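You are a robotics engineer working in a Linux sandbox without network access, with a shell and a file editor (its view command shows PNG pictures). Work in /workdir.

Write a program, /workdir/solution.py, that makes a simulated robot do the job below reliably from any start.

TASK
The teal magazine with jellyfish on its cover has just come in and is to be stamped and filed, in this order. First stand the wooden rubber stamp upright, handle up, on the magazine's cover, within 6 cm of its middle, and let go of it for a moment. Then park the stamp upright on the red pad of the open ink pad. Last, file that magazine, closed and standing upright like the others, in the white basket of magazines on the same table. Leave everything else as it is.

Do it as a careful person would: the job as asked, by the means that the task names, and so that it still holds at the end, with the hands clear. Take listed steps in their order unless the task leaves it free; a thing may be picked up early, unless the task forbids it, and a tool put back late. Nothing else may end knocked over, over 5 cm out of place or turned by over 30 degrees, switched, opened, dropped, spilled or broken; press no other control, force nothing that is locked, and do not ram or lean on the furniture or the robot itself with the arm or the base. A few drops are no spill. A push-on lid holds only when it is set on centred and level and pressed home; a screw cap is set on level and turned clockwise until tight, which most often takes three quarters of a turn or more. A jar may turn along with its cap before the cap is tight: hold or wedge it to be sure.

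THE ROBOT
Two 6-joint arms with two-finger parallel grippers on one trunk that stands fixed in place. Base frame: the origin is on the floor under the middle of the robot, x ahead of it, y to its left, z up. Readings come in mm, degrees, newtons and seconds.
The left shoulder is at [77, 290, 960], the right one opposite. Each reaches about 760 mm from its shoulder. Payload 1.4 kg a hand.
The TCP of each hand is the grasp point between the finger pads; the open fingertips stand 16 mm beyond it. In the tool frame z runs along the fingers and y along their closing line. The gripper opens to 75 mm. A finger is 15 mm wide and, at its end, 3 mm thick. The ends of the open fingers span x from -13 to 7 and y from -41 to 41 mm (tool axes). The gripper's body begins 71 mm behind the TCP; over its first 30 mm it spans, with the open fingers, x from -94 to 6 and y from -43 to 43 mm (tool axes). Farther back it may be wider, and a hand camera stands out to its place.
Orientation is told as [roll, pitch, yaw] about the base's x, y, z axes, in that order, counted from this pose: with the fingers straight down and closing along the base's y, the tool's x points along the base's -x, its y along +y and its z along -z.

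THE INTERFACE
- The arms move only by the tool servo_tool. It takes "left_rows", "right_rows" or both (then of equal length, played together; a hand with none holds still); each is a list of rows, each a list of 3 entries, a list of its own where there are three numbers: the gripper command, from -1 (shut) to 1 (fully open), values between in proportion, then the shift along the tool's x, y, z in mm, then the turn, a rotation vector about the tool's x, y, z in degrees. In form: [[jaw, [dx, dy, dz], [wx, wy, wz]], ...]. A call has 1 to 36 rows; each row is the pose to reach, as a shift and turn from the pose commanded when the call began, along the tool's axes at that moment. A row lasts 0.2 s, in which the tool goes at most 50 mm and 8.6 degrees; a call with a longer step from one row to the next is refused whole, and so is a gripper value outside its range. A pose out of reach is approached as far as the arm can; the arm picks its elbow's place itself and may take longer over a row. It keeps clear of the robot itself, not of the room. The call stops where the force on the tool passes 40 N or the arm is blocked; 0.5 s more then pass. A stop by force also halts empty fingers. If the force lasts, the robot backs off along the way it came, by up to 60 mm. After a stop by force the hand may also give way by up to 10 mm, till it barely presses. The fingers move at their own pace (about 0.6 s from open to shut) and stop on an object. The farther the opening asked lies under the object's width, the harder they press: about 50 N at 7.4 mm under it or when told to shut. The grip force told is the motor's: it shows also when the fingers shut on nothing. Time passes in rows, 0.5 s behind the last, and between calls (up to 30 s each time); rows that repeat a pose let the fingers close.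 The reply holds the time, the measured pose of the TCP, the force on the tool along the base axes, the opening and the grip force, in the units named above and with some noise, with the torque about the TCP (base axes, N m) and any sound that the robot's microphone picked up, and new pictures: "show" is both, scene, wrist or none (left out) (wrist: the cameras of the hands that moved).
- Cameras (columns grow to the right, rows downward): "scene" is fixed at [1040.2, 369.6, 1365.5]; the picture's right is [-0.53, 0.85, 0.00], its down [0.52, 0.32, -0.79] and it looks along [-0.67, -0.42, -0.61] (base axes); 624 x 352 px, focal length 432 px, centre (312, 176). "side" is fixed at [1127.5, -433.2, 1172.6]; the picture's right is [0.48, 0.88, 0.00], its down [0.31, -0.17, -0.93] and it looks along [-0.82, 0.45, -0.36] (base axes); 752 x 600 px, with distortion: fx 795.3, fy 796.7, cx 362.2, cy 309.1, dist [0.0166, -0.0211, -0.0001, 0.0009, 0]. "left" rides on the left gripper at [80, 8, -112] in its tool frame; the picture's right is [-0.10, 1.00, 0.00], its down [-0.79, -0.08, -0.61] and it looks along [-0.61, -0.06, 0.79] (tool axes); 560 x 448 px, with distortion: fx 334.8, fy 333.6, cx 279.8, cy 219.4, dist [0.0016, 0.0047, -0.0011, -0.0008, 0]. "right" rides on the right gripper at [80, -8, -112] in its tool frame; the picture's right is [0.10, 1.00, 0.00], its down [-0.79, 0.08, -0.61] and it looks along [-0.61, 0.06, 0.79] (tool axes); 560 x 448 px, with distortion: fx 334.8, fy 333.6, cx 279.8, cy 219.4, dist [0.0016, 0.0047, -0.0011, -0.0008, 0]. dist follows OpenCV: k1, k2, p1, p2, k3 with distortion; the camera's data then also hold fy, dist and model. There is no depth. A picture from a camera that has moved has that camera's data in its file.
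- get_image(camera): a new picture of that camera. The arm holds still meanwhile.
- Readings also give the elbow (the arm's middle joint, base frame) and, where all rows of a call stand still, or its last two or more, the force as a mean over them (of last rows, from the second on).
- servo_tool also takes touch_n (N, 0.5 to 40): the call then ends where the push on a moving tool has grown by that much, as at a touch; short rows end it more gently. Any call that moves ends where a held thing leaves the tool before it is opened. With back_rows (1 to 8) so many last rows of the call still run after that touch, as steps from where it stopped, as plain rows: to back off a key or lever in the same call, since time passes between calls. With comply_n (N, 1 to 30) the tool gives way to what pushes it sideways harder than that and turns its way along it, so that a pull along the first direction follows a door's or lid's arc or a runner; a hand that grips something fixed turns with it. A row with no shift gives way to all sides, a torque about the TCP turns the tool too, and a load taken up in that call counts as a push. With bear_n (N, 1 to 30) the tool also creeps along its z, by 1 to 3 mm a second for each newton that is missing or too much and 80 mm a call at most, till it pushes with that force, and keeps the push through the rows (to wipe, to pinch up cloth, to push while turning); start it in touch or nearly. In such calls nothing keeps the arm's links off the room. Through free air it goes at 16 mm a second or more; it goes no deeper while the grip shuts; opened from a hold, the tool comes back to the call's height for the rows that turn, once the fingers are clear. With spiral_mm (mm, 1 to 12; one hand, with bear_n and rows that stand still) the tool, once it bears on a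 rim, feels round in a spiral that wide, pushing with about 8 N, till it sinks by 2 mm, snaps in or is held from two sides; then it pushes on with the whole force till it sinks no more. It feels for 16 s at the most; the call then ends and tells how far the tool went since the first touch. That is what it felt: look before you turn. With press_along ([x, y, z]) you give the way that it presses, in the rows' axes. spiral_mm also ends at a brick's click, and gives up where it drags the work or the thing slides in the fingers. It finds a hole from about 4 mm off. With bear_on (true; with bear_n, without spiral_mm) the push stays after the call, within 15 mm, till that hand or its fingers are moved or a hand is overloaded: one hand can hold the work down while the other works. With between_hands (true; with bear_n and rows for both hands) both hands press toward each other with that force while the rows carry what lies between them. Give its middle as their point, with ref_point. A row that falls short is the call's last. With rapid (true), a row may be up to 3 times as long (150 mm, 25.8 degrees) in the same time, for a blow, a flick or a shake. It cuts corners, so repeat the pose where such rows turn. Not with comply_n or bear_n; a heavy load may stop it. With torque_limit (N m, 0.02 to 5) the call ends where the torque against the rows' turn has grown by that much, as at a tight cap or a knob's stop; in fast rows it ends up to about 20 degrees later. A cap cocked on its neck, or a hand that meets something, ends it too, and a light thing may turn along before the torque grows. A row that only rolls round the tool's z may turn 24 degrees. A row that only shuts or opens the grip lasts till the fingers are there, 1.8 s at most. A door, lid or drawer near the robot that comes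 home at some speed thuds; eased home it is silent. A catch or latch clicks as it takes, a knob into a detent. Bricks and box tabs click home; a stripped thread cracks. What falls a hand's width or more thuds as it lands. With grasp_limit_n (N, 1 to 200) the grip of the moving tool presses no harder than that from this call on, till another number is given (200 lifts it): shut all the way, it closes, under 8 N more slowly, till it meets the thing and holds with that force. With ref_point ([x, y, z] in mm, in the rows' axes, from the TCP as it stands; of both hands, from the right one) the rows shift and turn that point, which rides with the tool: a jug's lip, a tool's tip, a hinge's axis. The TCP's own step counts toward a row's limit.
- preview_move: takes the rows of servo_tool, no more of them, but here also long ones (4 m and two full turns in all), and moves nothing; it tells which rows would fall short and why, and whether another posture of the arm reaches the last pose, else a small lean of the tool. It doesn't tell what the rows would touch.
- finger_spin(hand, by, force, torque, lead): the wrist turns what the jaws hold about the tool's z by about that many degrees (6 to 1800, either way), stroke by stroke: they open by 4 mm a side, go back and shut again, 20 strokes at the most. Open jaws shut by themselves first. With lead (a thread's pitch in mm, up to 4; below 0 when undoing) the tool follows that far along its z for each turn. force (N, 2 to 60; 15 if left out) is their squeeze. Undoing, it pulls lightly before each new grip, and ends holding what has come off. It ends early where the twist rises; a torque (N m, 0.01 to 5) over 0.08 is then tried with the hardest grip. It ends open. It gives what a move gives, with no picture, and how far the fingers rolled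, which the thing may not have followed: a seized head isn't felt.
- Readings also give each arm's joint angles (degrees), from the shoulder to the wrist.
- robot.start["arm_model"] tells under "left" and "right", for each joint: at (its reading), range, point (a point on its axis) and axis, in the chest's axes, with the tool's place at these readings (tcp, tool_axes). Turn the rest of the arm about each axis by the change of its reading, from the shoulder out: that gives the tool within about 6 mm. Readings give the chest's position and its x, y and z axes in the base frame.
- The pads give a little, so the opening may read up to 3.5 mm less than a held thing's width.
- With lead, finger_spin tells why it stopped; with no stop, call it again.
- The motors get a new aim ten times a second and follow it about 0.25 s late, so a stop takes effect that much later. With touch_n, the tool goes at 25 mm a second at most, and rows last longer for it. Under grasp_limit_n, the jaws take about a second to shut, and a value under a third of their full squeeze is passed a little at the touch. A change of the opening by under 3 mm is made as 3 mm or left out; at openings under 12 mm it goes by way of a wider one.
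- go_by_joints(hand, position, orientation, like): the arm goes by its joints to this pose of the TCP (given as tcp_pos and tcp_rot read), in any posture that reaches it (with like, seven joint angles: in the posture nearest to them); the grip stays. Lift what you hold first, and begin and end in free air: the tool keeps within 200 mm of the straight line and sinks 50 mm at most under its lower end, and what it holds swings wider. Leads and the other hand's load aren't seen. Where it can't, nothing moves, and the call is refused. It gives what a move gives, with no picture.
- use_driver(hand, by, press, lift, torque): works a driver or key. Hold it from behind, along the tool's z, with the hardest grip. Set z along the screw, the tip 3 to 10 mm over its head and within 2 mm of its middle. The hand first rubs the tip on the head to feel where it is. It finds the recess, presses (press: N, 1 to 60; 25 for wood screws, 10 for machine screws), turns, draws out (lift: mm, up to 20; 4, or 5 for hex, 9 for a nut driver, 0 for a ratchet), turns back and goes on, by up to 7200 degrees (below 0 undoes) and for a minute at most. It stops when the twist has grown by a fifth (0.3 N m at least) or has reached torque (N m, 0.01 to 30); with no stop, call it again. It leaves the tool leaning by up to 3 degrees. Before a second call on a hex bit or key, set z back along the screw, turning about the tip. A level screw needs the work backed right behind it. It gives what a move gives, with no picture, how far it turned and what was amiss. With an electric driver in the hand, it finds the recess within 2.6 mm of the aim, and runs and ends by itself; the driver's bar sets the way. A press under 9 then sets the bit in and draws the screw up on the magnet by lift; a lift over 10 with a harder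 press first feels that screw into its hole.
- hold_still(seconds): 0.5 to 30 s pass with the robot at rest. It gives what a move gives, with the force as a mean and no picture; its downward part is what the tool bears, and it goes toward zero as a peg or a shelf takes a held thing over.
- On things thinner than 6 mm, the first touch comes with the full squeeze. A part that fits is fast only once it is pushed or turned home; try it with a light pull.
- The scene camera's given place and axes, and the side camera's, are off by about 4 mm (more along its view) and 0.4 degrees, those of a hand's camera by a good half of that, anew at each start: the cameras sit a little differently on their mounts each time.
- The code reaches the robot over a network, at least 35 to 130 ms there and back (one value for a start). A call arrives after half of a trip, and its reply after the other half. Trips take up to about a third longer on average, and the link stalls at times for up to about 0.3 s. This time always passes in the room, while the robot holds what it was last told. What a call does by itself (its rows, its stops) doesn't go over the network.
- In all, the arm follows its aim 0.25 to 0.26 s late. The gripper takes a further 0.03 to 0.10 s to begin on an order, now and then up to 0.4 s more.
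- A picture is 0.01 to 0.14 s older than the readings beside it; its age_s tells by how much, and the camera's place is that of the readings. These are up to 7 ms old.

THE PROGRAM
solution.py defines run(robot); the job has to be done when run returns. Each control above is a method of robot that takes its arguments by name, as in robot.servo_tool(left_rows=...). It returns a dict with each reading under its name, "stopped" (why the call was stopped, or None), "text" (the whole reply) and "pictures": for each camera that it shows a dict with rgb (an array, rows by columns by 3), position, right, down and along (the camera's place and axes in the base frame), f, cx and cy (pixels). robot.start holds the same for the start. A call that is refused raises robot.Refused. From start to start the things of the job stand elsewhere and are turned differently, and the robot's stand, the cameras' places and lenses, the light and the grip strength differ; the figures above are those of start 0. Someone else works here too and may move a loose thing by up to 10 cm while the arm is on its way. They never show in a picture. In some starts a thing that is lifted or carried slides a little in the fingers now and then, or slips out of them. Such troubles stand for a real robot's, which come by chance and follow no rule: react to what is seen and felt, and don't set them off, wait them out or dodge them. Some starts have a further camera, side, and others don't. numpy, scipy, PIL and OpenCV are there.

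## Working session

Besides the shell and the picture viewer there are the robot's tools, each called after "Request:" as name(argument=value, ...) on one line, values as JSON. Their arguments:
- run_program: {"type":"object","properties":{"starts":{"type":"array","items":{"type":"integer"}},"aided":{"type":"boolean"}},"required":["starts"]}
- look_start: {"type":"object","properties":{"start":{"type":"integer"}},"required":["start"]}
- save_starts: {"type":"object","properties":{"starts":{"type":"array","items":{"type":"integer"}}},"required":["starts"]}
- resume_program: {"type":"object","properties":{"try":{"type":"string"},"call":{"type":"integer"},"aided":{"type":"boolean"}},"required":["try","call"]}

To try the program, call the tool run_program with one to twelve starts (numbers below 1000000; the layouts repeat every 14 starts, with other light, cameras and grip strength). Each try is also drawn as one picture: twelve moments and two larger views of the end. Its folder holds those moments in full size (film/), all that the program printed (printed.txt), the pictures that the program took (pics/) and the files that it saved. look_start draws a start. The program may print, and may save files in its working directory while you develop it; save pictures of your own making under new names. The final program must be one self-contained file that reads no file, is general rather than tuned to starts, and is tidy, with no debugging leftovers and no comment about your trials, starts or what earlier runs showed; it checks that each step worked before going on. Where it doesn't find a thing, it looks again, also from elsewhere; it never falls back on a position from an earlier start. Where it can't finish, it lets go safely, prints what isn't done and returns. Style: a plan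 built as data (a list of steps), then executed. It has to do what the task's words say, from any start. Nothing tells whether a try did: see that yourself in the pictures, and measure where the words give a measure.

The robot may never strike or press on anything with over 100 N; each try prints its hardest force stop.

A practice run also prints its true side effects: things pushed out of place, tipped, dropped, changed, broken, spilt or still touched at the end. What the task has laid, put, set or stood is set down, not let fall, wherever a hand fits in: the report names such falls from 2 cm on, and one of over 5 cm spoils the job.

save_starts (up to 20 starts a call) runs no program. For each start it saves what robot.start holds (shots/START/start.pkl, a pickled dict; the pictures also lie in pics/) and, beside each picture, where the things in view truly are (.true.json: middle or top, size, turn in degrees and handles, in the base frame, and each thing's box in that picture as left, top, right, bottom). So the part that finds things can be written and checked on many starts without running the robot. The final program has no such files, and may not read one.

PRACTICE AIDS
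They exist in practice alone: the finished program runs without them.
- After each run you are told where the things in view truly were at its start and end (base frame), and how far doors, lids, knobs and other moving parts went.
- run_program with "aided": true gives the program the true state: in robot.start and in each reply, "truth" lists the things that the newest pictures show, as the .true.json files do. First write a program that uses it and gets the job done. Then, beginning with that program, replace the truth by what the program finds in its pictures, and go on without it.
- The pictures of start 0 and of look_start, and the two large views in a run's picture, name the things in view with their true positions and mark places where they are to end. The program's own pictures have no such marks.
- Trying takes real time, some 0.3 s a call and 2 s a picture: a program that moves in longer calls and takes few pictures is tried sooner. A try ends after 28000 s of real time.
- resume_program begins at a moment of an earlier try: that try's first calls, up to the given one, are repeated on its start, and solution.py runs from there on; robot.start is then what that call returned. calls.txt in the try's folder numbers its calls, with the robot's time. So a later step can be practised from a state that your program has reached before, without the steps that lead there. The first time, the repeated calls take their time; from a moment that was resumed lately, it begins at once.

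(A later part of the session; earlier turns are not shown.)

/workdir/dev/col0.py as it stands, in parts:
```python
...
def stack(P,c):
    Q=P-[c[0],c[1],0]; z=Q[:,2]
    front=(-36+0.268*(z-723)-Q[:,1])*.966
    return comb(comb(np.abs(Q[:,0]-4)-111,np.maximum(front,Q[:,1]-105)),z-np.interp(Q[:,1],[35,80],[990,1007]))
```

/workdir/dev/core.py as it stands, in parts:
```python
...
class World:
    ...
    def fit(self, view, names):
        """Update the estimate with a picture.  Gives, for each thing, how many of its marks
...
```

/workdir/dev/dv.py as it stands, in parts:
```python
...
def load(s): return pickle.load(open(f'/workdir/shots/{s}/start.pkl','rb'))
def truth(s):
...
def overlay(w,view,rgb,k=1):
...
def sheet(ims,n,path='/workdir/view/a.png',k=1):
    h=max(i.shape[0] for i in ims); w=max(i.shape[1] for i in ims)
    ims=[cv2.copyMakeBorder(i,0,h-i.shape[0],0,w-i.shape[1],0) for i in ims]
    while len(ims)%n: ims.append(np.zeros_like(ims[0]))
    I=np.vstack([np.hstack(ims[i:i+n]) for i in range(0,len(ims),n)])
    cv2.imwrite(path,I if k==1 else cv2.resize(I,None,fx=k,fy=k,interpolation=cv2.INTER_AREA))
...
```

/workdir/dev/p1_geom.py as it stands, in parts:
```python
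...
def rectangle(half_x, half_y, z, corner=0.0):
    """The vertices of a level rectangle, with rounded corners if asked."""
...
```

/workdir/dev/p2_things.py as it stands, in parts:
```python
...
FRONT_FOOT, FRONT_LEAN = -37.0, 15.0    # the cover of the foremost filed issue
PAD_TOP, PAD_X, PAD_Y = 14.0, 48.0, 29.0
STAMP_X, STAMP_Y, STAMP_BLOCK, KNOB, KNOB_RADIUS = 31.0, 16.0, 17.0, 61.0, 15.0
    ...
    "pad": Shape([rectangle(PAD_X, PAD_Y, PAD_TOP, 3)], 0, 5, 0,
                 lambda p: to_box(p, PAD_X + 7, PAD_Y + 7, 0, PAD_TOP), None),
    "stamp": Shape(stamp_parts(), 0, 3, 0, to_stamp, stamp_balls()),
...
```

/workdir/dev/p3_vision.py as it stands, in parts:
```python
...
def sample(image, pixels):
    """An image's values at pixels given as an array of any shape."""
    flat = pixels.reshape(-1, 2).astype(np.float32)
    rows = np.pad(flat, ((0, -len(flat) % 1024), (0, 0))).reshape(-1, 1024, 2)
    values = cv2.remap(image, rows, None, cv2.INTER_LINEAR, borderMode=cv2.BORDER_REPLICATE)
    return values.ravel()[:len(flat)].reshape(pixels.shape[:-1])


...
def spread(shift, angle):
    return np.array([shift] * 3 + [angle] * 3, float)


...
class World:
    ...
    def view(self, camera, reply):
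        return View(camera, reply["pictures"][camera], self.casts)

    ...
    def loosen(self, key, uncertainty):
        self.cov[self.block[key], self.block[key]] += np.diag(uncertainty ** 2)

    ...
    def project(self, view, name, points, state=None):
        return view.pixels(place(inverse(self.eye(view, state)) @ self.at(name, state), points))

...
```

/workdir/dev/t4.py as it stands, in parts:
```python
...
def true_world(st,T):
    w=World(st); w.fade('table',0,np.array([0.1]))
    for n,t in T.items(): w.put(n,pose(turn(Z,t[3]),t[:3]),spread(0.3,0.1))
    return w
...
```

```bash
cd /workdir; cat dev/p3_vision.py; cat dev/dv.py; cat dev/t3.py; cat dev/t4.py; cat dev/build.sh; cat solution.py
```

```text
# ---------------------------------------------------------------- pictures

class View:
    """A picture with its camera's data, and for each thing a map of how much a pixel looks like it."""

    def __init__(self, camera, picture, casts):
        self.camera = camera
        axes = np.transpose([picture["right"], picture["down"], picture["along"]])
        self.told = pose(spin(turn_of(axes)), picture["position"])
        self.focal = np.array([picture["f"], picture.get("fy", picture["f"])])
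        self.centre = np.array([picture["cx"], picture["cy"]])
        self.lens = picture.get("dist", np.zeros(5))
        self.size = np.array(picture["rgb"].shape[1::-1])
        logs = np.log(cv2.GaussianBlur(picture["rgb"].astype(np.float32), (0, 0), 0.7) + 10)
        cast = casts.setdefault(camera, np.median((logs - logs[..., 1:2]).reshape(-1, 3), 0))
        r, g, b = np.moveaxis(logs - cast, -1, 0)
        self.bright, self.teal = g, b - r
        self.maps = {
            "magazine": np.clip(b - r, -0.1, 0.7) - 0.6 * r,
            "basket": 1.5 * b,
            "tray": 1.5 * b + 1.5 * np.clip(b - r, -0.1, 0.4),
            "pad": np.clip((r - g - 0.8 * abs(g - b) - 0.1) / 0.55, 0, 1),
            "stamp": np.clip(np.minimum(r - g - 0.05, g - b) / 0.3, 0, 1),
        }

    def pixels(self, points):
        """Where points in the camera's frame are seen."""
        flat = points[..., :2] / np.maximum(points[..., 2:], 1)
        x, y = np.moveaxis(np.clip(flat, -2, 2), -1, 0)
        k1, k2, p1, p2, k3 = self.lens
        r2 = np.minimum(x * x + y * y, 2)
        radial = 1 + r2 * (k1 + r2 * (k2 + r2 * k3))
        bent = np.stack([2 * p1 * x * y + p2 * (r2 + 2 * x * x),
                         2 * p2 * x * y + p1 * (r2 + 2 * y * y)], -1)
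        return (flat * radial[..., None] + bent) * self.focal + self.centre

    def holds(self, pixels, border=3):
        return np.all((pixels > border) & (pixels < self.size - 1 - border), -1)


def sample(image, pixels):
    """An image's values at pixels given as an array of any shape."""
    flat = pixels.reshape(-1, 2).astype(np.float32)
    rows = np.pad(flat, ((0, -len(flat) % 1024), (0, 0))).reshape(-1, 1024, 2)
    values = cv2.remap(image, rows, None, cv2.INTER_LINEAR, borderMode=cv2.BORDER_REPLICATE)
    return values.ravel()[:len(flat)].reshape(pixels.shape[:-1])


def contrast(image, pixels, reach, is_tube):
    """How much an image falls outward across an outline, or to both sides of a tube."""
    inner, outer = sample(image, pixels - reach), sample(image, pixels + reach)
    if not is_tube:
        return inner - outer
    return sample(image, pixels) - (inner + outer) / 2 - 0.3 * abs(inner - outer)


def outline(shape, view, seen_from):
    """Points along a shape's silhouette, in its own frame, and their outward normals in the picture."""
    hulls, points, normals = [], [], []
    for part in shape.parts:
        ahead = place(seen_from, part)
        eye = inverse(seen_from)[:3, 3]
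        axis = unit(part.mean(0) - eye)
        across = unit(np.cross(axis, [0.36, 0.48, 0.8]))
        rays = (part - eye) / np.maximum((part - eye) @ axis, 1)[:, None]
        flat = rays @ np.transpose([across, np.cross(axis, across)])
        corners = part[cv2.convexHull(flat.astype(np.float32), returnPoints=False)[:, 0]]
        corners = np.vstack([corners, corners[:1]])
        along = np.r_[0, np.cumsum(norm(np.diff(corners, axis=0)))]
        marks = np.arange(shape.spacing / 2, along[-1], shape.spacing)
        here, onward = (np.transpose([np.interp(at, along, c) for c in corners.T])
                        for at in (marks, marks + 0.5))
        pixels = view.pixels(place(seen_from, here))
        normal = unit((view.pixels(place(seen_from, onward)) - pixels) @ [[0, -1], [1, 0]])
        inward = view.pixels(place(seen_from, here + 0.01 * (part.mean(0) - here))) - pixels
        hulls.append(cv2.convexHull(view.pixels(ahead).astype(np.float32)))
        points.append(here)
        normals.append(normal * -np.sign(np.sum(normal * inward, -1, keepdims=True)))
    for i, here in enumerate(points):
        pixels = view.pixels(place(seen_from, here))
        free = [all(cv2.pointPolygonTest(hull, tuple(pixel), True) < -1
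                    for hull in hulls[:i] + hulls[i + 1:]) for pixel in pixels]
        points[i], normals[i] = here[free], normals[i][free]
    return np.vstack(points), np.vstack(normals)


# ---------------------------------------------------------------- the estimate

def spread(shift, angle):
    return np.array([shift] * 3 + [angle] * 3, float)


def level_spread(shift, angle):
    """The uncertainty of a thing that lies flat on its support."""
    return np.array([shift, shift, 0.4, 0.1, 0.1, angle])


Marks = namedtuple("Marks", "name points normals scale")     # scale: pixels per mm


class World:
    """A Kalman filter over the things' poses and the errors of cameras and joints.

    Each block of its state is a small correction: to a thing's anchor (a pose over the
    table, or in the hand that holds it), to a camera's place, to an arm's joint readings,
    and ("play") to a hand's pose in its present posture.
    """

    PLAY = spread(2.5, 0.35)

    def __init__(self, start):
        self.links = {side: Linkage(start, side) for side in SIDES}
        self.fixed = [camera for camera in start["pictures"] if camera not in SIDES]
        priors = {"table": np.array([6.0])}
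        priors.update({name: np.zeros(6) for name in SHAPES})
        priors.update({camera: spread(4, 0.4) for camera in self.fixed})
        for side in SIDES:
            priors.update({side + " mount": spread(2.5, 0.3), side + " joints": spread(3, 3),
                           side + " play": self.PLAY})
        ends = np.cumsum([len(prior) for prior in priors.values()])
        self.block = {key: slice(end - len(priors[key]), end) for key, end in zip(priors, ends)}
        self.state = np.zeros(ends[-1])
        self.cov = np.diag(np.concatenate(list(priors.values())) ** 2)
        self.anchor, self.holder, self.casts = {}, {}, {}
        self.q, self.told, self.opening = {}, {}, {}
        self.random = np.random.default_rng(0)
        self.take_readings(start)
        self.mount = {side: inverse(self.told[side]) @ self.view(side, start).told for side in SIDES}
        for side in SIDES:
            self.expect_small_shifts(side)

    # -- the robot

    def take_readings(self, reply):
        for side in SIDES:
            if side + "_tcp_pos" not in reply:
                continue
            turned = Rotation.from_euler("xyz", reply[side + "_tcp_rot"], degrees=True).as_matrix()
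            told = pose(turned @ DOWN, reply[side + "_tcp_pos"])
            if side in self.told:
                moved = norm(between(self.told[side], told) * [1, 1, 1, 4, 4, 4])
                self.fade(side + " play", np.exp(-moved / 200), self.PLAY)
            self.told[side], self.opening[side] = told, reply[side + "_width"]
            self.q[side] = np.array(reply[side + "_joint angles"])[self.links[side].used]

    def expect_small_shifts(self, side):
        """The joints' errors turn the hand by degrees but shift it by millimetres only."""
        rates = self.rates(lambda state: self.hand(side, state)[..., :3, 3])
        gain = self.cov @ rates.T @ np.linalg.inv(rates @ self.cov @ rates.T + 10 ** 2 * np.eye(3))
        self.cov = self.cov - gain @ rates @ self.cov

    def part(self, key, state=None):
        return (self.state if state is None else state)[..., self.block[key]]

    def hand(self, side, state=None):
        """The true pose of a hand."""
        links, q = self.links[side], self.q[side]
        error = links.forward(q + self.part(side + " joints", state)) @ inverse(links.forward(q))
        return nudged(error @ self.told[side], self.part(side + " play", state))

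    def arm_balls(self, side):
        joints = self.q[side] + self.part(side + " joints")
        return np.vstack([carried(self.hand(side), hand_balls(self.opening[side])),
                          self.links[side].balls(joints)])

    def view(self, camera, reply):
        return View(camera, reply["pictures"][camera], self.casts)

    def eye(self, view, state=None):
        """The true pose of a picture's camera."""
        side = view.camera
        if side not in SIDES:
            return nudged(view.told, self.part(side, state))
        return self.hand(side, state) @ nudged(self.mount[side], self.part(side + " mount", state))

    # -- the things

    def table(self, state=None):
        return TABLE + self.part("table", state)

    def at(self, name, state=None):
        """The pose of a thing."""
        own = nudged(self.anchor[name], self.part(name, state))
        if name in self.holder:
            return self.hand(self.holder[name], state) @ own
        return shifted(own, self.table(state) * Z)

    def put(self, name, where, uncertainty, holder=None):
        """Start a thing's estimate anew, at rest or in a hand."""
        self.holder.pop(name, None)
        if holder:
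            self.holder[name] = holder
        self.anchor[name] = (inverse(self.hand(holder)) @ where if holder
                             else shifted(where, -self.table() * Z))
        self.fade(name, 0, uncertainty)

    def forget(self, name):
        self.anchor.pop(name, None)
        self.holder.pop(name, None)

    def fade(self, key, kept, uncertainty):
        """Keep only a share of what is known about a block; the rest is uncertain again."""
        block = self.block[key]
        self.state[block] *= kept
        self.cov[block] *= kept
        self.cov[:, block] *= kept
        self.loosen(key, np.sqrt(1 - kept ** 2) * uncertainty)

    def loosen(self, key, uncertainty):
        self.cov[self.block[key], self.block[key]] += np.diag(uncertainty ** 2)

    def distance(self, points, without=()):
        """The distance from points to the nearest of the known things."""
        out = np.full(points.shape[:-1], 1e3)
        for name in self.anchor:
            if name not in without:
                out = np.minimum(out, SHAPES[name].solid(place(inverse(self.at(name)), points)))
        return out

    def saved(self):
        return self.state.copy(), self.cov.copy(), dict(self.anchor), dict(self.holder)

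    def restore(self, saved):
        self.state, self.cov, self.anchor, self.holder = (item.copy() for item in saved)

    # -- fitting pictures

    def rates(self, function):
        """The derivative of a function of the state; its last axis runs along the state."""
        values = function(self.state + np.vstack([np.zeros(len(self.state)), 0.05 * np.eye(len(self.state))]))
        return np.moveaxis(values[1:] - values[0], 0, -1) / 0.05

    def project(self, view, name, points, state=None):
        return view.pixels(place(inverse(self.eye(view, state)) @ self.at(name, state), points))

    def in_sight(self, view, name, points):
        """Which of a thing's points (in the base frame) no arm and no other thing hides."""
        eye = self.eye(view)[:3, 3]
        length, ray = norm(points - eye), unit(points - eye)
        balls = np.vstack([self.arm_balls(side) for side in SIDES])
        balls = balls[norm(balls[:, :3] - eye) > balls[:, 3] + 25]
        along = ray @ (balls[:, :3] - eye).T
        aside = np.sqrt(np.maximum(norm(balls[:, :3] - eye) ** 2 - along ** 2, 0))
        hidden = np.any((along > 0) & (along < length[:, None] + 3) & (aside < balls[:, 3] + 3), 1)
        gone, nearest = np.full(len(points), 6.0), np.full(len(points), 1e3)
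        for _ in range(30):
            probes = points - ray * gone[:, None]
            room = self.distance(probes, [name])
            if name == "basket":
                room = np.minimum(room, to_issues(place(inverse(self.at(name)), probes)))
            nearest = np.minimum(nearest, room - np.minimum(0.05 * gone, 3))
            gone = np.minimum(gone + np.maximum(room, 3), length)
        return ~hidden & (nearest > 0)

    def marks(self, view, name):
        """The part of a thing's outline that should show in a picture."""
        seen_from = inverse(self.eye(view)) @ self.at(name)
        points, normals = outline(SHAPES[name], view, seen_from)
        ahead = place(seen_from, points)
        keep = (ahead[:, 2] > 40) & view.holds(view.pixels(ahead))
        keep &= self.in_sight(view, name, place(self.at(name), points))
        return Marks(name, points[keep], normals[keep], view.focal[0] / ahead[keep, 2])

    def coarse_score(self, view, marks, pixels, blur):
        """How well each of several placings of an outline meets a blurred picture."""
        tube = SHAPES[marks.name].tube
        image = cv2.GaussianBlur(view.maps[marks.name], (0, 0), blur)
        reach = marks.normals * np.hypot(0.8 * tube * marks.scale, 1.7 * blur)[..., None]
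        return np.clip(contrast(image, pixels, reach, tube), -0.1, 0.3 if tube else 0.6)

    def search(self, view, names):
        """Move the state, within its uncertainty, to where the outlines meet the picture best."""
        marks = [self.marks(view, name) for name in names]
        pixels = [self.project(view, m.name, m.points) for m in marks]
        rates = [self.rates(lambda s, m=m: self.project(view, m.name, m.points, s)) for m in marks]
        values, vectors = np.linalg.eigh(self.cov)
        root = vectors * np.sqrt(np.maximum(values, 0))
        moves = np.vstack(rates).reshape(-1, len(root)) @ root
        if not len(moves):
            return
        _, sizes, ways = np.linalg.svd(moves / np.sqrt(len(moves) / 2), full_matrices=False)
        if sizes[0] < 1.5:
            return
        basis = root @ ways[sizes > 0.7].T
        tries, width = self.random.normal(size=(2500, basis.shape[1])), 1.0
        tries[0] = 0
        for blur in np.geomspace(np.clip(sizes[0] / 4, 1, 5), 1, 5):
            score = -0.15 * np.sum(tries ** 2, 1)
            for m, where, rate in zip(marks, pixels, rates):
                moved = where + np.moveaxis(rate @ basis @ tries.T, -1, 0)
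                score += np.sum(self.coarse_score(view, m, moved, blur) * view.holds(moved), 1)
            best, width = tries[np.argsort(-score)[:25]], width * 0.42
            tries = np.vstack([best, np.repeat(best, 40, 0)
                               + width * self.random.normal(size=(1000, basis.shape[1]))])
        self.state = self.state + basis @ best[0]

    def edges(self, view, marks, span):
        """For each mark, how far outward its edge lies (pixels), and whether there is one."""
        tube = SHAPES[marks.name].tube
        pixels = self.project(view, marks.name, marks.points)
        steps = np.linspace(-1, 1, 25) * (span * np.maximum(1, marks.scale / 1.5))[:, None]
        reach = marks.normals * np.maximum(1.5, (0.8 * tube or 1.0) * marks.scale)[:, None]
        strength = np.mean([contrast(view.maps[marks.name],
                                     (pixels + aside * marks.normals[:, ::-1] * [1, -1])[:, None]
                                     + steps[..., None] * marks.normals[:, None], reach[:, None], tube)
                            for aside in (-1.5, 0, 1.5)], 0)
        rows, peak = np.arange(len(pixels)), np.argmax(strength, 1)
        inner = np.clip(peak, 1, 23)
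        a, b, c = (strength[rows, inner + k] for k in (-1, 0, 1))
        finer = np.clip((a - c) / np.minimum(2 * (a - 2 * b + c), -1e-6), -1, 1)
        offset = steps[rows, inner] + finer * (steps[:, 1] - steps[:, 0])
        return offset, (peak == inner) & (b > (0.07 if tube else 0.15))

    def fit(self, view, names):
        """Update the estimate with a picture.  Gives, for each thing, how many of its marks
        should show and what share of them was met."""
        prior, shares = self.state, {}
        self.search(view, names)
        for span in (6, 5, 4, 3, 3, 3):
            rows, misses = [np.zeros((0, len(prior)))], [np.zeros(0)]
            for name in names:
                marks = self.marks(view, name)
                if not len(marks.points):
                    shares[name] = (0, 0.0)
                    continue
                offset, found = self.edges(view, marks, span)
                noise = np.hypot(0.5, (1.2 if SHAPES[name].tube else 0.5) * marks.scale)
                shares[name] = (len(found), np.mean(found & (abs(offset) < 2.2 * noise)))
                weight = found / (2.5 * noise) / np.sqrt(1 + (offset / (noise * span / 3)) ** 2)
                rates = self.rates(lambda s: self.project(view, name, marks.points, s))
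                rates = np.einsum("mi,mik->mk", marks.normals, rates)
                rows.append(rates * weight[:, None])
                misses.append((offset + rates @ (self.state - prior)) * weight)
            rows, misses = np.vstack(rows), np.concatenate(misses)
            cov = np.linalg.solve(np.eye(len(prior)) + self.cov @ rows.T @ rows, self.cov)
            self.state = prior + cov @ rows.T @ misses
        self.cov = (cov + cov.T) / 2
        return shares

    def observe(self, view, names=None):
        """Use a picture for the things that are where they were.  Gives the names of those
        that were seen, and of those that should have been but were not."""
        names = [name for name in names or SHAPES if name in self.anchor]
        before, missing = self.saved(), []
        while names:
            shares = self.fit(view, names)
            worst = min(names, key=lambda name: shares[name][1] - ENOUGH[name] if shares[name][0] else 1)
            count, share = shares[worst]
            if not count or share >= ENOUGH[worst]:
                return [name for name in names if shares[name][0] >= FEWEST], missing
            missing += [worst] * (count >= FEWEST)
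            names.remove(worst)
            self.restore(before)
        return [], missing

    def guesses(self, view, name):
        """The likeliest few poses of a thing at rest anywhere on the table."""
        shape, seen_from = SHAPES[name], inverse(self.eye(view))
        step, twist = (7, 15) if name in ("pad", "stamp") else (12, 7.5)
        x, y = combinations(np.arange(220, 800, step), np.arange(-640, 640, step))
        spots = np.stack([x, y, 0 * x + self.table() + shape.height], -1)
        middle = place(seen_from, spots + shape.parts[-1].mean(0))
        pixels = view.pixels(middle)
        keep = (middle[:, 2] > 60) & view.holds(pixels, -40)
        if name == "tray":
            keep &= norm((spots - self.at("magazine")[:3, 3])[:, :2]) < 130
        elif name != "basket":
            colour = view.teal if name == "magazine" else view.maps[name]
            keep &= sample(cv2.dilate(cv2.blur(colour, (3, 3)), np.ones((9, 9))), pixels) > 0.45
        spots, scored = spots[keep], []
        for yaw in np.arange(-90, 90, twist) if len(spots) else []:
            poses = pose(turn(Z, yaw), spots)
            points, tangent = self.ring(view, name, poses[len(poses) // 2])
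            ahead = place(seen_from @ poses, points)
            pixels = view.pixels(ahead)
            normals = unit((view.pixels(place(seen_from @ poses, points + tangent)) - pixels) @ [[0, -1], [1, 0]])
            marks = Marks(name, points, normals, view.focal[0] / np.maximum(ahead[..., 2], 60))
            blur = max(1, 0.3 * step * np.median(marks.scale))
            score = self.coarse_score(view, marks, pixels, blur) * view.holds(pixels)
            if name == "tray":
                score *= to_rectangle(place(inverse(self.at("magazine")) @ poses, points), HALF_WIDTH, HALF_HEIGHT) > 8
            score = score.mean(1)
            scored += [(score[i], poses[i]) for i in np.argsort(-score)[:4]]
        out = []
        for _, guess in sorted(scored, key=lambda pair: -pair[0]):
            if len(out) < 4 and all(norm(between(guess, other)) > 2.5 * twist + step for other in out):
                out.append(guess)
        return out

    def ring(self, view, name, where):
        """At most 50 points of a thing's outline, each with its direction in the thing's frame."""
        seen_from = inverse(self.eye(view)) @ where
        points, normals = outline(SHAPES[name], view, seen_from)
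        pick = np.unique(np.linspace(0, len(points) - 1, 50).astype(int))
        points, normals = points[pick], normals[pick]
        ahead = place(seen_from, points)
        slopes = np.stack([view.pixels(ahead + seen_from[:3, i]) - view.pixels(ahead) for i in range(3)], -1)
        if name != "stamp":
            slopes[..., 2] = 0
        return points, unit((np.linalg.pinv(slopes) @ (normals @ [[0, 1], [-1, 0]])[..., None])[..., 0])

    def find(self, view, name):
        """Seek a thing at rest all over a picture; True if it was found."""
        before, best = self.saved(), (0, None)
        for guess in self.guesses(view, name):
            self.put(name, guess, level_spread(10, 8))
            self.orient(view, name)
            count, share = self.fit(view, [name])[name]
            if count >= 2 * FEWEST and share >= ENOUGH[name] and count * share ** 2 > best[0]:
                best = (count * share ** 2, self.saved())
            self.restore(before)
        self.restore(best[1] or before)
        return best[1] is not None

    def orient(self, view, name):
        """Settle which way round the magazine or the basket is."""
        def mean(image, xs, ys, zs):
            points = combinations(np.linspace(*xs, 8), np.linspace(*ys, 8), zs).T
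            pixels = [self.project(view, name, points * flip) for flip in ([1, 1, 1], [-1, -1, 1])]
            shown = view.holds(pixels[0]) & view.holds(pixels[1])
            return np.sum((sample(image, pixels[0]) - sample(image, pixels[1])) * shown) / len(points)

        if name == "magazine":      # teal toward its head, with a yellow title beside the spine
            right = mean(view.teal, (-50, 50), (70, 130), [0]) - mean(view.teal, (-95, -70), (40, 120), [0])
        elif name == "basket":      # dark where the issues stand
            right = -mean(view.bright, (-90, 90), (30, 70), [110, 160, 210])
        else:
            return
        if right < 0:
            self.anchor[name] = self.anchor[name] @ pose(turn(Z, 180))


FEWEST = 12                             # marks that must show for a thing to count as in view
ENOUGH = {"magazine": 0.6, "basket": 0.55, "tray": 0.4, "pad": 0.6, "stamp": 0.6}

# dev helpers
import pickle,json,glob,time,sys
from core import *
np.set_printoptions(precision=1,suppress=True,linewidth=170)
def load(s): return pickle.load(open(f'/workdir/shots/{s}/start.pkl','rb'))
def truth(s):
    T={}
    for f in glob.glob(f'/workdir/shots/{s}/pics/*.true.json'):
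        for t in json.load(open(f))['things']:
            if t['name']=='rubber stamp': T['stamp']=(*t['centre'][:2],720,t['yaw'])
            if t['name']=='ink pad' and 'top' in t: T['pad']=(*t['top'][:2],720,t['yaw'])
            if t['name']=='magazine' and t['tilt']==0: T['magazine']=(*t['centre'][:2],820.6,0)
    c=T['magazine']; T['tray']=(c[0]-50,c[1],720,0); T['basket']=(c[0]-80,c[1]+310,720,0)
    return T
COL=dict(magazine=(0,255,255),basket=(255,0,255),tray=(0,255,0),pad=(255,255,0),stamp=(255,0,0))
def overlay(w,view,rgb,k=1):
    I=np.ascontiguousarray((255*(rgb[:,:,::-1]/255.)**0.65).astype(np.uint8))
    if k!=1: I=cv2.resize(I,None,fx=k,fy=k,interpolation=cv2.INTER_CUBIC)
    for n in w.anchor:
        m=w.marks(view,n)
        if not len(m.points): continue
        off,found=w.edges(view,m,3)
        for p,f in zip(w.project(view,n,m.points),found):
            cv2.circle(I,tuple(np.round((p*k+(k-1)/2)*16).astype(int).tolist()),16,COL[n] if f else (0,0,255),-1,cv2.LINE_AA,4)
    return I
def sheet(ims,n,path='/workdir/view/a.png',k=1):
    h=max(i.shape[0] for i in ims); w=max(i.shape[1] for i in ims)
    ims=[cv2.copyMakeBorder(i,0,h-i.shape[0],0,w-i.shape[1],0) for i in ims]
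    while len(ims)%n: ims.append(np.zeros_like(ims[0]))
    I=np.vstack([np.hstack(ims[i:i+n]) for i in range(0,len(ims),n)])
    cv2.imwrite(path,I if k==1 else cv2.resize(I,None,fx=k,fy=k,interpolation=cv2.INTER_AREA))
def errs(w,T):
    out=[]
    for n in SHAPES:
        if n not in w.anchor: out.append(f'{n[:3]} ---------------'); continue
        a=w.at(n); d=a[:3,3]-T[n][:3]; y=wrapped(heading(a[:3,0])-T[n][3],360 if n in('magazine','basket') else 180)
        out.append(f'{n[:3]} {d[0]:4.0f}{d[1]:4.0f}{d[2]:3.0f}{y:5.1f}')
    return '|'.join(out)
from dv import *
ims=[]
for s in map(int,sys.argv[1:]):
    st=load(s); T=truth(s); t0=time.time(); w=World(st); v=w.view('scene',st)
    for n in SHAPES:
        if n=='tray' and 'magazine' not in w.anchor: continue
        w.find(v,n)
    sv=w.saved(); sh=w.fit(v,list(w.anchor)); w.restore(sv)
    print(f'{s:6d}',errs(w,T),' '.join(f'{c}/{x:.2f}' for c,x in sh.values()),f'{time.time()-t0:.0f}s',flush=True)
    ims.append(overlay(w,v,st['pictures']['scene']['rgb']))
sheet(ims[:6],2)
from dv import *
np.set_printoptions(precision=2,suppress=True,linewidth=190)
out={}
def true_world(st,T):
    w=World(st); w.fade('table',0,np.array([0.1]))
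    for n,t in T.items(): w.put(n,pose(turn(Z,t[3]),t[:3]),spread(0.3,0.1))
    return w
if __name__=='__main__':
  for s in list(range(28)):
    st=load(s); T=truth(s); w=true_world(st,T)
    for cam in ('scene','left','right'):
        v=w.view(cam,st)
        if cam=='scene': w.loosen('scene',spread(6,0.2))
        sh=w.fit(v,list(T)); 
        print(s,cam,' '.join(f'{n[:3]} {c}/{x:.2f}' for n,(c,x) in sh.items()),(w.part('scene') if cam=='scene' else between(w.told[cam],w.hand(cam))).round(1)) if s<14 else 0
        rgb=st['pictures'][cam]['rgb']; logs=np.log(cv2.GaussianBlur(rgb.astype(np.float32),(0,0),0.7)+10)-w.casts[cam].astype(np.float32)
        for n in T:
            m=w.marks(v,n)
            if not len(m.points): continue
            px=w.project(v,n,m.points); d=np.maximum(1.5,(8 if SHAPES[n].tube else 1)*m.scale)[:,None]*m.normals
            out.setdefault((n,cam=='scene'),[]).append(np.stack([np.stack([sample(np.ascontiguousarray(logs[...,c]),px+k*d) for c in range(3)],-1) for k in (-1,0,1)],1))
  pickle.dump(out,open('prof.pkl','wb'))
  for (n,sc),L in sorted(out.items()):
    A=np.vstack(L); r,g,b=np.moveaxis(A,-1,0); print(n,'scene' if sc else 'hand',len(A))
    for nm,F in (('b',b),('b-r',b-r),('r+b-2g',r+b-2*g),('r-g',r-g),('g-b',g-b)):
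        P=lambda x:np.percentile(x,[10,50,90])
        if SHAPES[n].tube and nm in('b','b-r','r+b-2g'): print('   ',nm,'centre',P(F[:,1]),'c-in',P(F[:,1]-F[:,0]),'c-out',P(F[:,1]-F[:,2]))
        if not SHAPES[n].tube and nm in (('b','b-r') if n=='magazine' else ('r-g','g-b')): print('   ',nm,'in',P(F[:,0]),'out',P(F[:,2]),'in-out',P(F[:,0]-F[:,2]))
cd /workdir/dev; cat p[0-9]_*.py > core.py
import sys,pickle
sys.path.insert(0,'/workdir/dev')
from kin import *
np.set_printoptions(precision=1,suppress=True,linewidth=150)
def tilt(az,t,roll=0): return rot([0,0,1],az)@rot([0,1,0],-t)@R0@rot([0,0,1],roll)
class H:
    def __init__(s,robot,side,log):
        s.robot=robot; s.side=side; s.log=log; st=robot.start; s.A=Arm(st,side); s.qc=s.A.at.copy(); s.pc,s.Rc=s.A.fk(s.qc)
    def goq(s,q,pic=True):
        A=s.A; side=s.side; n=2
        while True:
            P=[A.fk(s.qc+(q-s.qc)*i/n) for i in range(n+1)]
            if all(np.linalg.norm(a[0]-b[0])<35 and np.linalg.norm(rvec(a[1].T@b[1]))<7 for a,b in zip(P,P[1:])): break
            n+=1
        rows=[[1,(s.Rc.T@(p-s.pc)).tolist(),rvec(s.Rc.T@R).tolist()] for p,R in P[1:]]
        rep=s.robot.servo_tool(**{side+'_rows':rows+rows[-1:]})
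        s.pc,s.Rc=P[-1]; s.qc=q
        qm=np.array(rep[side+'_joint angles'])[[0,1,3,4,5,6]]
        print(side,q.round(),'dp',np.array(rep[side+'_tcp_pos'])-s.pc,'dq',qm-q,rep['stopped'])
        if np.abs(qm-q).max()>4: print(rep['text'])
        im=s.robot.get_image(camera=side) if pic else None
        s.log.append((side,(s.pc,s.Rc,s.qc),rep,im))
def run(robot):
    st=robot.start; log=[]
    hs={k:H(robot,k,log) for k in ('right','left')}
    park=np.array([-10,0,80,70,90,0.])
    for k in hs:
        q=hs[k].qc.copy(); q[1:]=park[1:]; hs[k].goq(q,False); hs[k].goq(park,False)
    for side,sg in (('right',-1),('left',1)):
        h=hs[side]
        poses=[((350,100,1050),-20,15,0),((400,60,1000),-30,20,0),((450,0,960),-30,30,0),((450,0,960),-30,30,50),((450,0,960),-30,30,-50),
               ((420,30,940),0,30,0),((400,60,960),-30,0,0),((400,60,960),-60,20,0),((350,60,1050),-30,35,0),((520,-20,920),-30,45,0),((330,20,900),-45,0,0),((400,60,1000),-30,20,0),((350,100,1050),-20,15,0)]
        for p,az,t,roll in poses:
            p=np.array([p[0],p[1]*sg,p[2]],float)
            q,e=h.A.ik(p,tilt(az*sg,t,roll),h.qc)
            if e>1: print('unreach',p); continue
            h.goq(q)
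        h.goq(park,False)
    pickle.dump((st,log),open('log.pkl','wb'))
```

View /workdir/start0/pics/000_side.png

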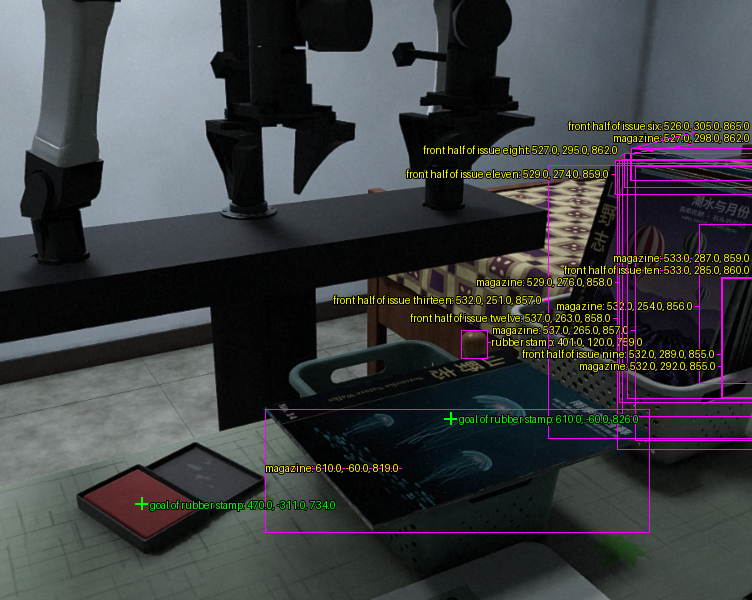

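```bash
cd /workdir/dev; export OPENBLAS_NUM_THREADS=1
python3 - <<'E'
import re
s=open('p3_vision.py').read()
s=s.replace("""    rows = np.pad(flat, ((0, -len(flat) % 1024), (0, 0))).reshape(-1, 1024, 2)""","""    rows = np.pad(flat, ((0, 1024 - len(flat) % 1024), (0, 0))).reshape(-1, 1024, 2)""")
s=s.replace("""    return sample(image, pixels) - (inner + outer) / 2 - 0.3 * abs(inner - outer)""","""    return sample(image, pixels) - (inner + outer) / 2 - 0.45 * abs(inner - outer)""")
open('p3_vision.py','w').write(s)
E
sh build.sh; time python3 t4.py 2>&1 | tail -100
```

```text
0 scene sta 63/0.63 mag 121/0.54 pad 38/0.79 tra 35/0.29 bas 49/0.88 [ 5.1  4.2 -7.6  0.  -0.2  0.2]
0 left sta 77/0.77 mag 78/0.82 pad 0/0.00 tra 28/0.64 bas 45/0.58 [-4.3  1.6  8.9 -0.4  0.8  8.2]
0 right sta 96/0.55 mag 73/0.52 pad 61/0.33 tra 24/0.58 bas 17/0.71 [ 1.  -5.9 -0.8 -0.1 -2.7  1.8]
1 scene sta 54/0.85 mag 121/0.62 pad 61/0.44 tra 35/0.31 bas 51/0.84 [ 0.1 -0.6  2.7 -0.3  0.2 -0.4]
1 left sta 86/0.67 mag 83/0.67 pad 0/0.00 tra 39/0.74 bas 44/0.59 [-0.7  4.3  3.2 -1.1  0.3 -0.3]
1 right sta 80/0.85 mag 84/0.80 pad 49/0.61 tra 38/0.74 bas 27/0.52 [-3.2  6.6  5.1 -0.6 -3.3  0.7]
2 scene sta 72/0.54 mag 121/0.66 pad 61/0.51 tra 35/0.91 bas 50/0.82 [-0.4  1.8  8.3  0.4 -0.2  0.2]
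2 left sta 73/0.78 mag 75/0.52 pad 0/0.00 tra 33/0.61 bas 49/0.84 [ 2.4  0.7  3.6 -0.2 -0.8 -1.7]
2 right sta 78/0.51 mag 84/0.70 pad 61/0.51 tra 38/0.42 bas 20/1.00 [-5.9 -1.6  3.7 -1.9  0.8  0.1]
3 scene sta 64/0.83 mag 121/0.73 pad 61/0.44 tra 35/0.57 bas 49/0.88 [-3.   0.7 -2.2 -0.1 -0.3  0.2]
3 left sta 78/0.83 mag 72/0.64 pad 50/0.62 tra 30/0.50 bas 17/0.88 [-6.2 -7.7  7.8 -2.3  0.4  1.2]
3 right sta 88/0.52 mag 80/0.68 pad 61/0.31 tra 34/0.76 bas 21/0.86 [-0.1  7.5  5.7 -0.8 -3.3  4.7]
4 scene sta 77/0.52 mag 121/0.86 pad 61/0.20 tra 35/0.11 bas 49/0.84 [ 1.1  7.4  2.6  0.  -0.1 -0.1]
4 left sta 81/0.80 mag 72/0.68 pad 2/1.00 tra 33/0.64 bas 28/0.50 [-5.5 -3.9 12.3 -0.3  0.3  2.1]
4 right sta 94/0.56 mag 75/0.51 pad 61/0.48 tra 33/0.64 bas 19/0.58 [  0.5 -11.2  -5.4   0.3   0.6   1.9]
5 scene sta 35/0.97 mag 121/0.98 pad 61/0.26 tra 37/0.97 bas 51/0.90 [  0.6 -10.    7.1   0.1  -0.1  -0.4]
5 left sta 87/0.40 mag 64/0.42 pad 6/1.00 tra 30/0.97 bas 49/0.94 [-2.9  0.7  1.9  2.2  0.7 -1.5]
5 right sta 0/0.00 mag 53/0.28 pad 21/0.81 tra 26/0.88 bas 15/0.00 [ 1.9 12.2 -2.4  1.1 -2.2  2.1]
6 scene sta 22/1.00 mag 121/0.71 pad 61/0.51 tra 35/0.91 bas 49/0.71 [ 5.6  1.8  0.7 -0.1 -0.5 -0.1]
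6 left sta 79/0.68 mag 56/0.64 pad 0/0.00 tra 30/0.67 bas 47/0.94 [ 5.5  9.7 -0.1  1.8  1.5 -0.9]
6 right sta 81/0.47 mag 81/0.64 pad 56/0.55 tra 38/0.74 bas 23/0.78 [-5.  -0.8  4.8 -1.3  1.6  1.9]
7 scene sta 43/0.93 mag 121/0.79 pad 61/0.21 tra 35/0.23 bas 51/0.84 [ 3.7  1.1  9.8 -0.1  0.2 -0.2]
7 left sta 91/0.67 mag 82/0.51 pad 21/0.62 tra 30/0.93 bas 46/0.96 [ 0.5  1.  -0.2 -1.3 -0.2  0.4]
7 right sta 79/0.59 mag 78/0.79 pad 32/0.47 tra 38/0.89 bas 21/1.00 [-0.8  0.8  1.  -2.4 -0.4 -2. ]
8 scene sta 67/0.54 mag 121/0.74 pad 61/0.36 tra 35/0.57 bas 49/0.65 [ 5.7 -5.1  3.4  0.2  0.1  0.2]
8 left sta 77/0.78 mag 73/0.90 pad 0/0.00 tra 32/0.69 bas 47/0.49 [-3.3  0.9  3.8  1.6  0.7 -0. ]
8 right sta 96/0.72 mag 84/0.69 pad 61/0.51 tra 39/0.85 bas 25/0.92 [-4.1  8.6  2.  -0.6 -2.  -0.6]
9 scene sta 58/0.53 mag 121/0.67 pad 61/0.49 tra 35/0.31 bas 50/0.84 [ 1.9  2.8  5.4 -0.5  0.1 -0.4]
9 left sta 72/0.79 mag 84/0.68 pad 8/0.75 tra 38/0.71 bas 44/0.89 [ 0.9 -1.   3.6 -0.1 -1.3  0.6]
9 right sta 103/0.57 mag 79/0.67 pad 61/0.49 tra 22/1.00 bas 18/0.94 [-0.6  4.3  2.8 -0.4 -1.5  5. ]
10 scene sta 45/0.69 mag 121/0.55 pad 61/0.33 tra 35/0.94 bas 50/0.86 [-1.4 -1.6  5.2  0.2 -0.1 -0. ]
10 left sta 1/1.00 mag 1/0.00 pad 0/0.00 tra 0/0.00 bas 24/1.00 [ 2.6  1.2  0.9  1.4 -1.   0.7]
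10 right sta 104/0.72 mag 75/0.77 pad 54/0.57 tra 32/0.72 bas 22/0.95 [-2.3  4.8  6.6  0.8 -3.3  1. ]
11 scene sta 87/0.55 mag 121/0.69 pad 61/0.34 tra 35/0.43 bas 49/0.84 [-2.   6.4  5.5 -0.3 -0.1 -0.1]
11 left sta 80/0.81 mag 48/0.62 pad 0/0.00 tra 25/0.56 bas 44/0.73 [-1.3  8.2  4.8  1.1  2.   2.2]
11 right sta 98/0.69 mag 38/0.16 pad 61/0.54 tra 24/0.88 bas 13/1.00 [ 7.7 -8.9 -2.2  1.1  2.8  1.7]
12 scene sta 19/0.79 mag 121/0.56 pad 61/0.33 tra 35/0.49 bas 50/0.86 [ 5.6 -4.2  6.6 -0.  -0.1  0.3]
12 left sta 85/0.54 mag 77/0.49 pad 40/0.68 tra 34/0.74 bas 41/0.80 [ 3.5  1.6  0.1 -1.6 -2.4  3.4]
12 right sta 80/0.78 mag 55/0.55 pad 38/0.42 tra 27/0.89 bas 15/0.67 [ 5.7 -4.3 -2.7 -1.3  1.2  0.1]
13 scene sta 65/0.43 mag 121/0.64 pad 61/0.36 tra 35/0.57 bas 50/0.84 [ 1.4 -3.1  1.8  0.  -0.5  0.5]
13 left sta 77/0.42 mag 79/0.75 pad 0/0.00 tra 36/0.72 bas 45/0.98 [-1.4 12.3  0.6  1.5  2.8  1.2]
13 right sta 103/0.55 mag 81/0.57 pad 61/0.51 tra 39/0.79 bas 18/0.28 [ 1.5 -8.7 -3.8 -1.2  0.3 -0.1]
basket hand 1685
    b centre [4.57 5.07 5.34] c-in [0.06 0.52 2.31] c-out [0.07 0.54 1.21]
    b-r centre [-0.01  0.01  0.03] c-in [-0.06  0.01  0.05] c-out [0.   0.04 0.07]
    r+b-2g centre [0.04 0.06 0.08] c-in [-0.15  0.01  0.05] c-out [0.02 0.1  0.18]
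basket scene 1400
    b centre [3.91 4.84 5.06] c-in [0.35 1.27 1.86] c-out [-0.26  0.7   1.01]
    b-r centre [0.   0.04 0.06] c-in [-0.07  0.    0.06] c-out [0.   0.03 0.08]
    r+b-2g centre [0.03 0.05 0.08] c-in [-0.14  0.    0.08] c-out [0.01 0.07 0.13]
magazine hand 3994
    b in [2.77 3.64 4.14] out [3.52 4.33 4.82] in-out [-1.69 -0.47  0.03]
    b-r in [0.02 0.2  0.67] out [-0.04  0.02  0.21] in-out [-0.02  0.15  0.65]
magazine scene 3388
    b in [2.77 3.57 4.19] out [3.03 4.1  4.65] in-out [-1.52 -0.35  0.52]
    b-r in [0.04 0.18 0.55] out [-0.02  0.04  0.2 ] in-out [-0.02  0.12  0.49]
pad hand 1711
    r-g in [0.71 0.95 1.16] out [0.07 0.27 1.1 ] in-out [0.01 0.51 0.82]
    g-b in [-0.05 -0.03  0.  ] out [-0.06 -0.03  0.01] in-out [-0.04  0.01  0.04]
pad scene 1685
    r-g in [0.74 0.97 1.13] out [0.06 0.52 0.92] in-out [0.14 0.47 0.77]
    g-b in [-0.06 -0.03 -0.  ] out [-0.08 -0.04  0.02] in-out [-0.06  0.01  0.06]
stamp hand 4546
    r-g in [0.05 0.24 0.31] out [-0.03  0.02  0.08] in-out [0.07 0.21 0.27]
    g-b in [0.11 0.28 0.36] out [0.06 0.1  0.14] in-out [0.03 0.17 0.24]
stamp scene 1525
    r-g in [0.09 0.21 0.28] out [-0.03  0.    0.07] in-out [0.1  0.19 0.25]
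    g-b in [0.09 0.22 0.35] out [-0.01  0.02  0.07] in-out [0.06 0.19 0.31]
tray hand 1778
    b centre [4.19 4.61 4.88] c-in [0.24 0.61 1.16] c-out [-0.36  0.3   0.58]
    b-r centre [0.17 0.21 0.23] c-in [-0.08 -0.03  0.02] c-out [0.02 0.08 0.24]
    r+b-2g centre [-0.22 -0.18 -0.13] c-in [-0.05  0.03  0.11] c-out [-0.09 -0.01  0.05]
tray scene 984
    b centre [3.96 4.34 4.59] c-in [0.53 1.   1.4 ] c-out [-0.65 -0.17  1.53]
    b-r centre [0.14 0.18 0.23] c-in [-0.16 -0.09  0.02] c-out [0.05 0.15 0.22]
    r+b-2g centre [-0.17 -0.1  -0.06] c-in [0.04 0.15 0.23] c-out [-0.16 -0.05  0.02]
real	0m57.592s
user	0m55.207s
sys	0m0.808s
```

```bash
cd /workdir/dev; export OPENBLAS_NUM_THREADS=1
cat > t5.py <<'E'
from t4 import *
ims=[]
for s,cam in ((0,'right'),(3,'right'),(8,'right'),(9,'right'),(0,'side'),(3,'side')):
    st=load(s); T=truth(s); w=true_world(st,T); v=w.view(cam,st); w.fit(v,list(T))
    xs=np.arange(-80,80,0.5); ys=np.arange(-110,110,0.5)
    P=np.stack([*np.meshgrid(xs,ys),np.full((len(ys),len(xs)),14.)],-1)
    px=w.project(v,'pad',P.reshape(-1,3)).reshape(len(ys),len(xs),2).astype(np.float32)
    I=cv2.remap(np.ascontiguousarray(st['pictures'][cam]['rgb'][:,:,::-1]),px,None,cv2.INTER_CUBIC)
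    I=(255*(I/255.)**0.6).astype(np.uint8)
    cv2.rectangle(I,(160-96,220-58),(160+96,220+58),(0,255,255),1); ims.append(I)
sheet(ims,3)
E
python3 t5.py; cat /workdir/shots/0/pics/*side*.true.json | python3 -c "
import json,sys
for t in json.load(sys.stdin)['things']:
    if 'ink' in t['name'] or 'stamp' in t['name']: print(t)"
```

```text
{'name': 'rubber stamp', 'centre': [401.0, 120.0, 759.0], 'size': [62.0, 32.0, 78.0], 'yaw': 18.0, 'tilt': 0, 'foot_top_z': [720.0, 798.0], 'handles': [[401.0, 120.0, 781.0]], 'box': [461, 330, 487, 358]}
{'name': 'ink pad', 'top': [470.0, -311.0, 734.0], 'size': [96.0, 58.0], 'yaw': 22.0}
```

View /workdir/view/a.png

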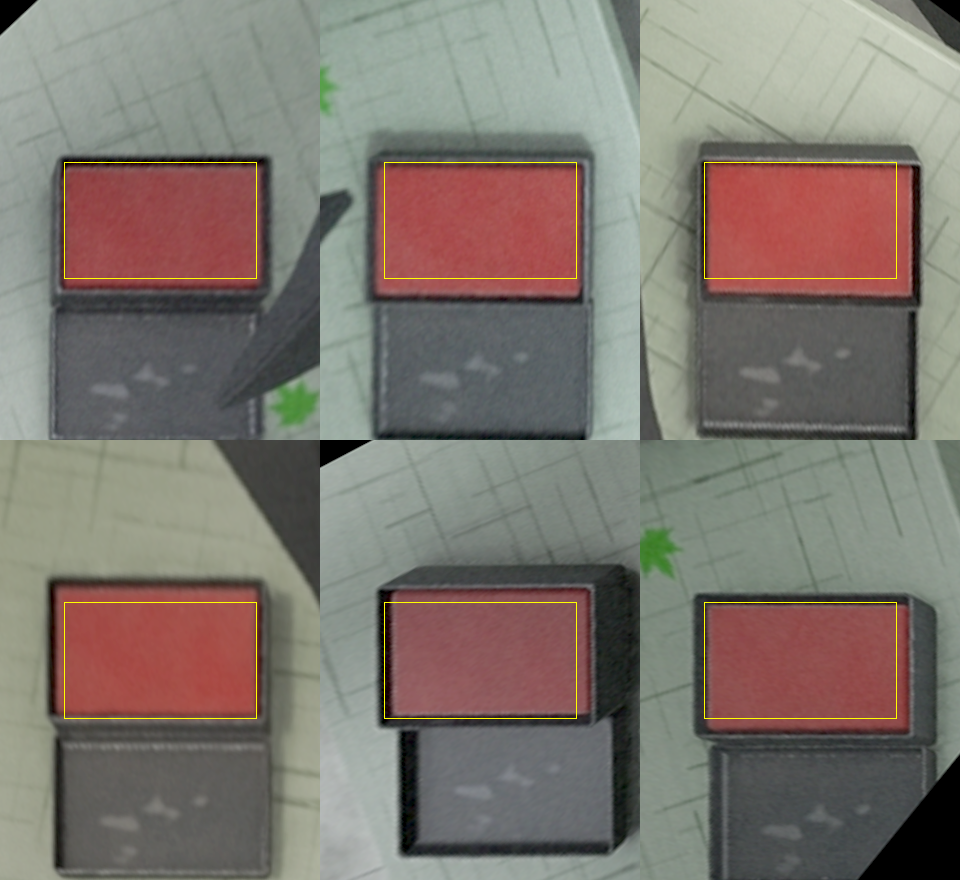

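```bash
cd /workdir/dev; export OPENBLAS_NUM_THREADS=1
sed -i 's/PAD_TOP, PAD_X, PAD_Y = 14.0, 48.0, 29.0/PAD_TOP, PAD_X, PAD_Y = 14.0, 51.0, 32.0/; s/to_box(p, PAD_X + 7, PAD_Y + 7, 0, PAD_TOP)/to_box(p, PAD_X + 4, PAD_Y + 4, 0, PAD_TOP + 2)/' p2_things.py
sh build.sh
cat > t6.py <<'E'
from t4 import *
ims=[]
for a in sys.argv[1:]:
    s,cam=a.split(':'); s=int(s)
    st=load(s); T=truth(s); w=true_world(st,T); v=w.view(cam,st)
    if cam=='scene': w.loosen('scene',spread(6,0.2))
    sh=w.fit(v,list(T)); print(a,' '.join(f'{n[:3]} {c}/{x:.2f}' for n,(c,x) in sh.items()))
    ims.append(overlay(w,v,st['pictures'][cam]['rgb']))
sheet(ims,2)
E
python3 t6.py 0:right 5:right 11:right 13:left
```

```text
0:right sta 96/0.55 mag 74/0.55 pad 65/1.00 tra 24/0.54 bas 17/0.82
5:right sta 0/0.00 mag 76/0.28 pad 21/0.95 tra 29/1.00 bas 16/0.94
11:right sta 97/0.61 mag 39/0.26 pad 65/0.78 tra 24/0.92 bas 14/0.93
13:left sta 77/0.47 mag 79/0.76 pad 0/0.00 tra 36/0.72 bas 45/0.98
```

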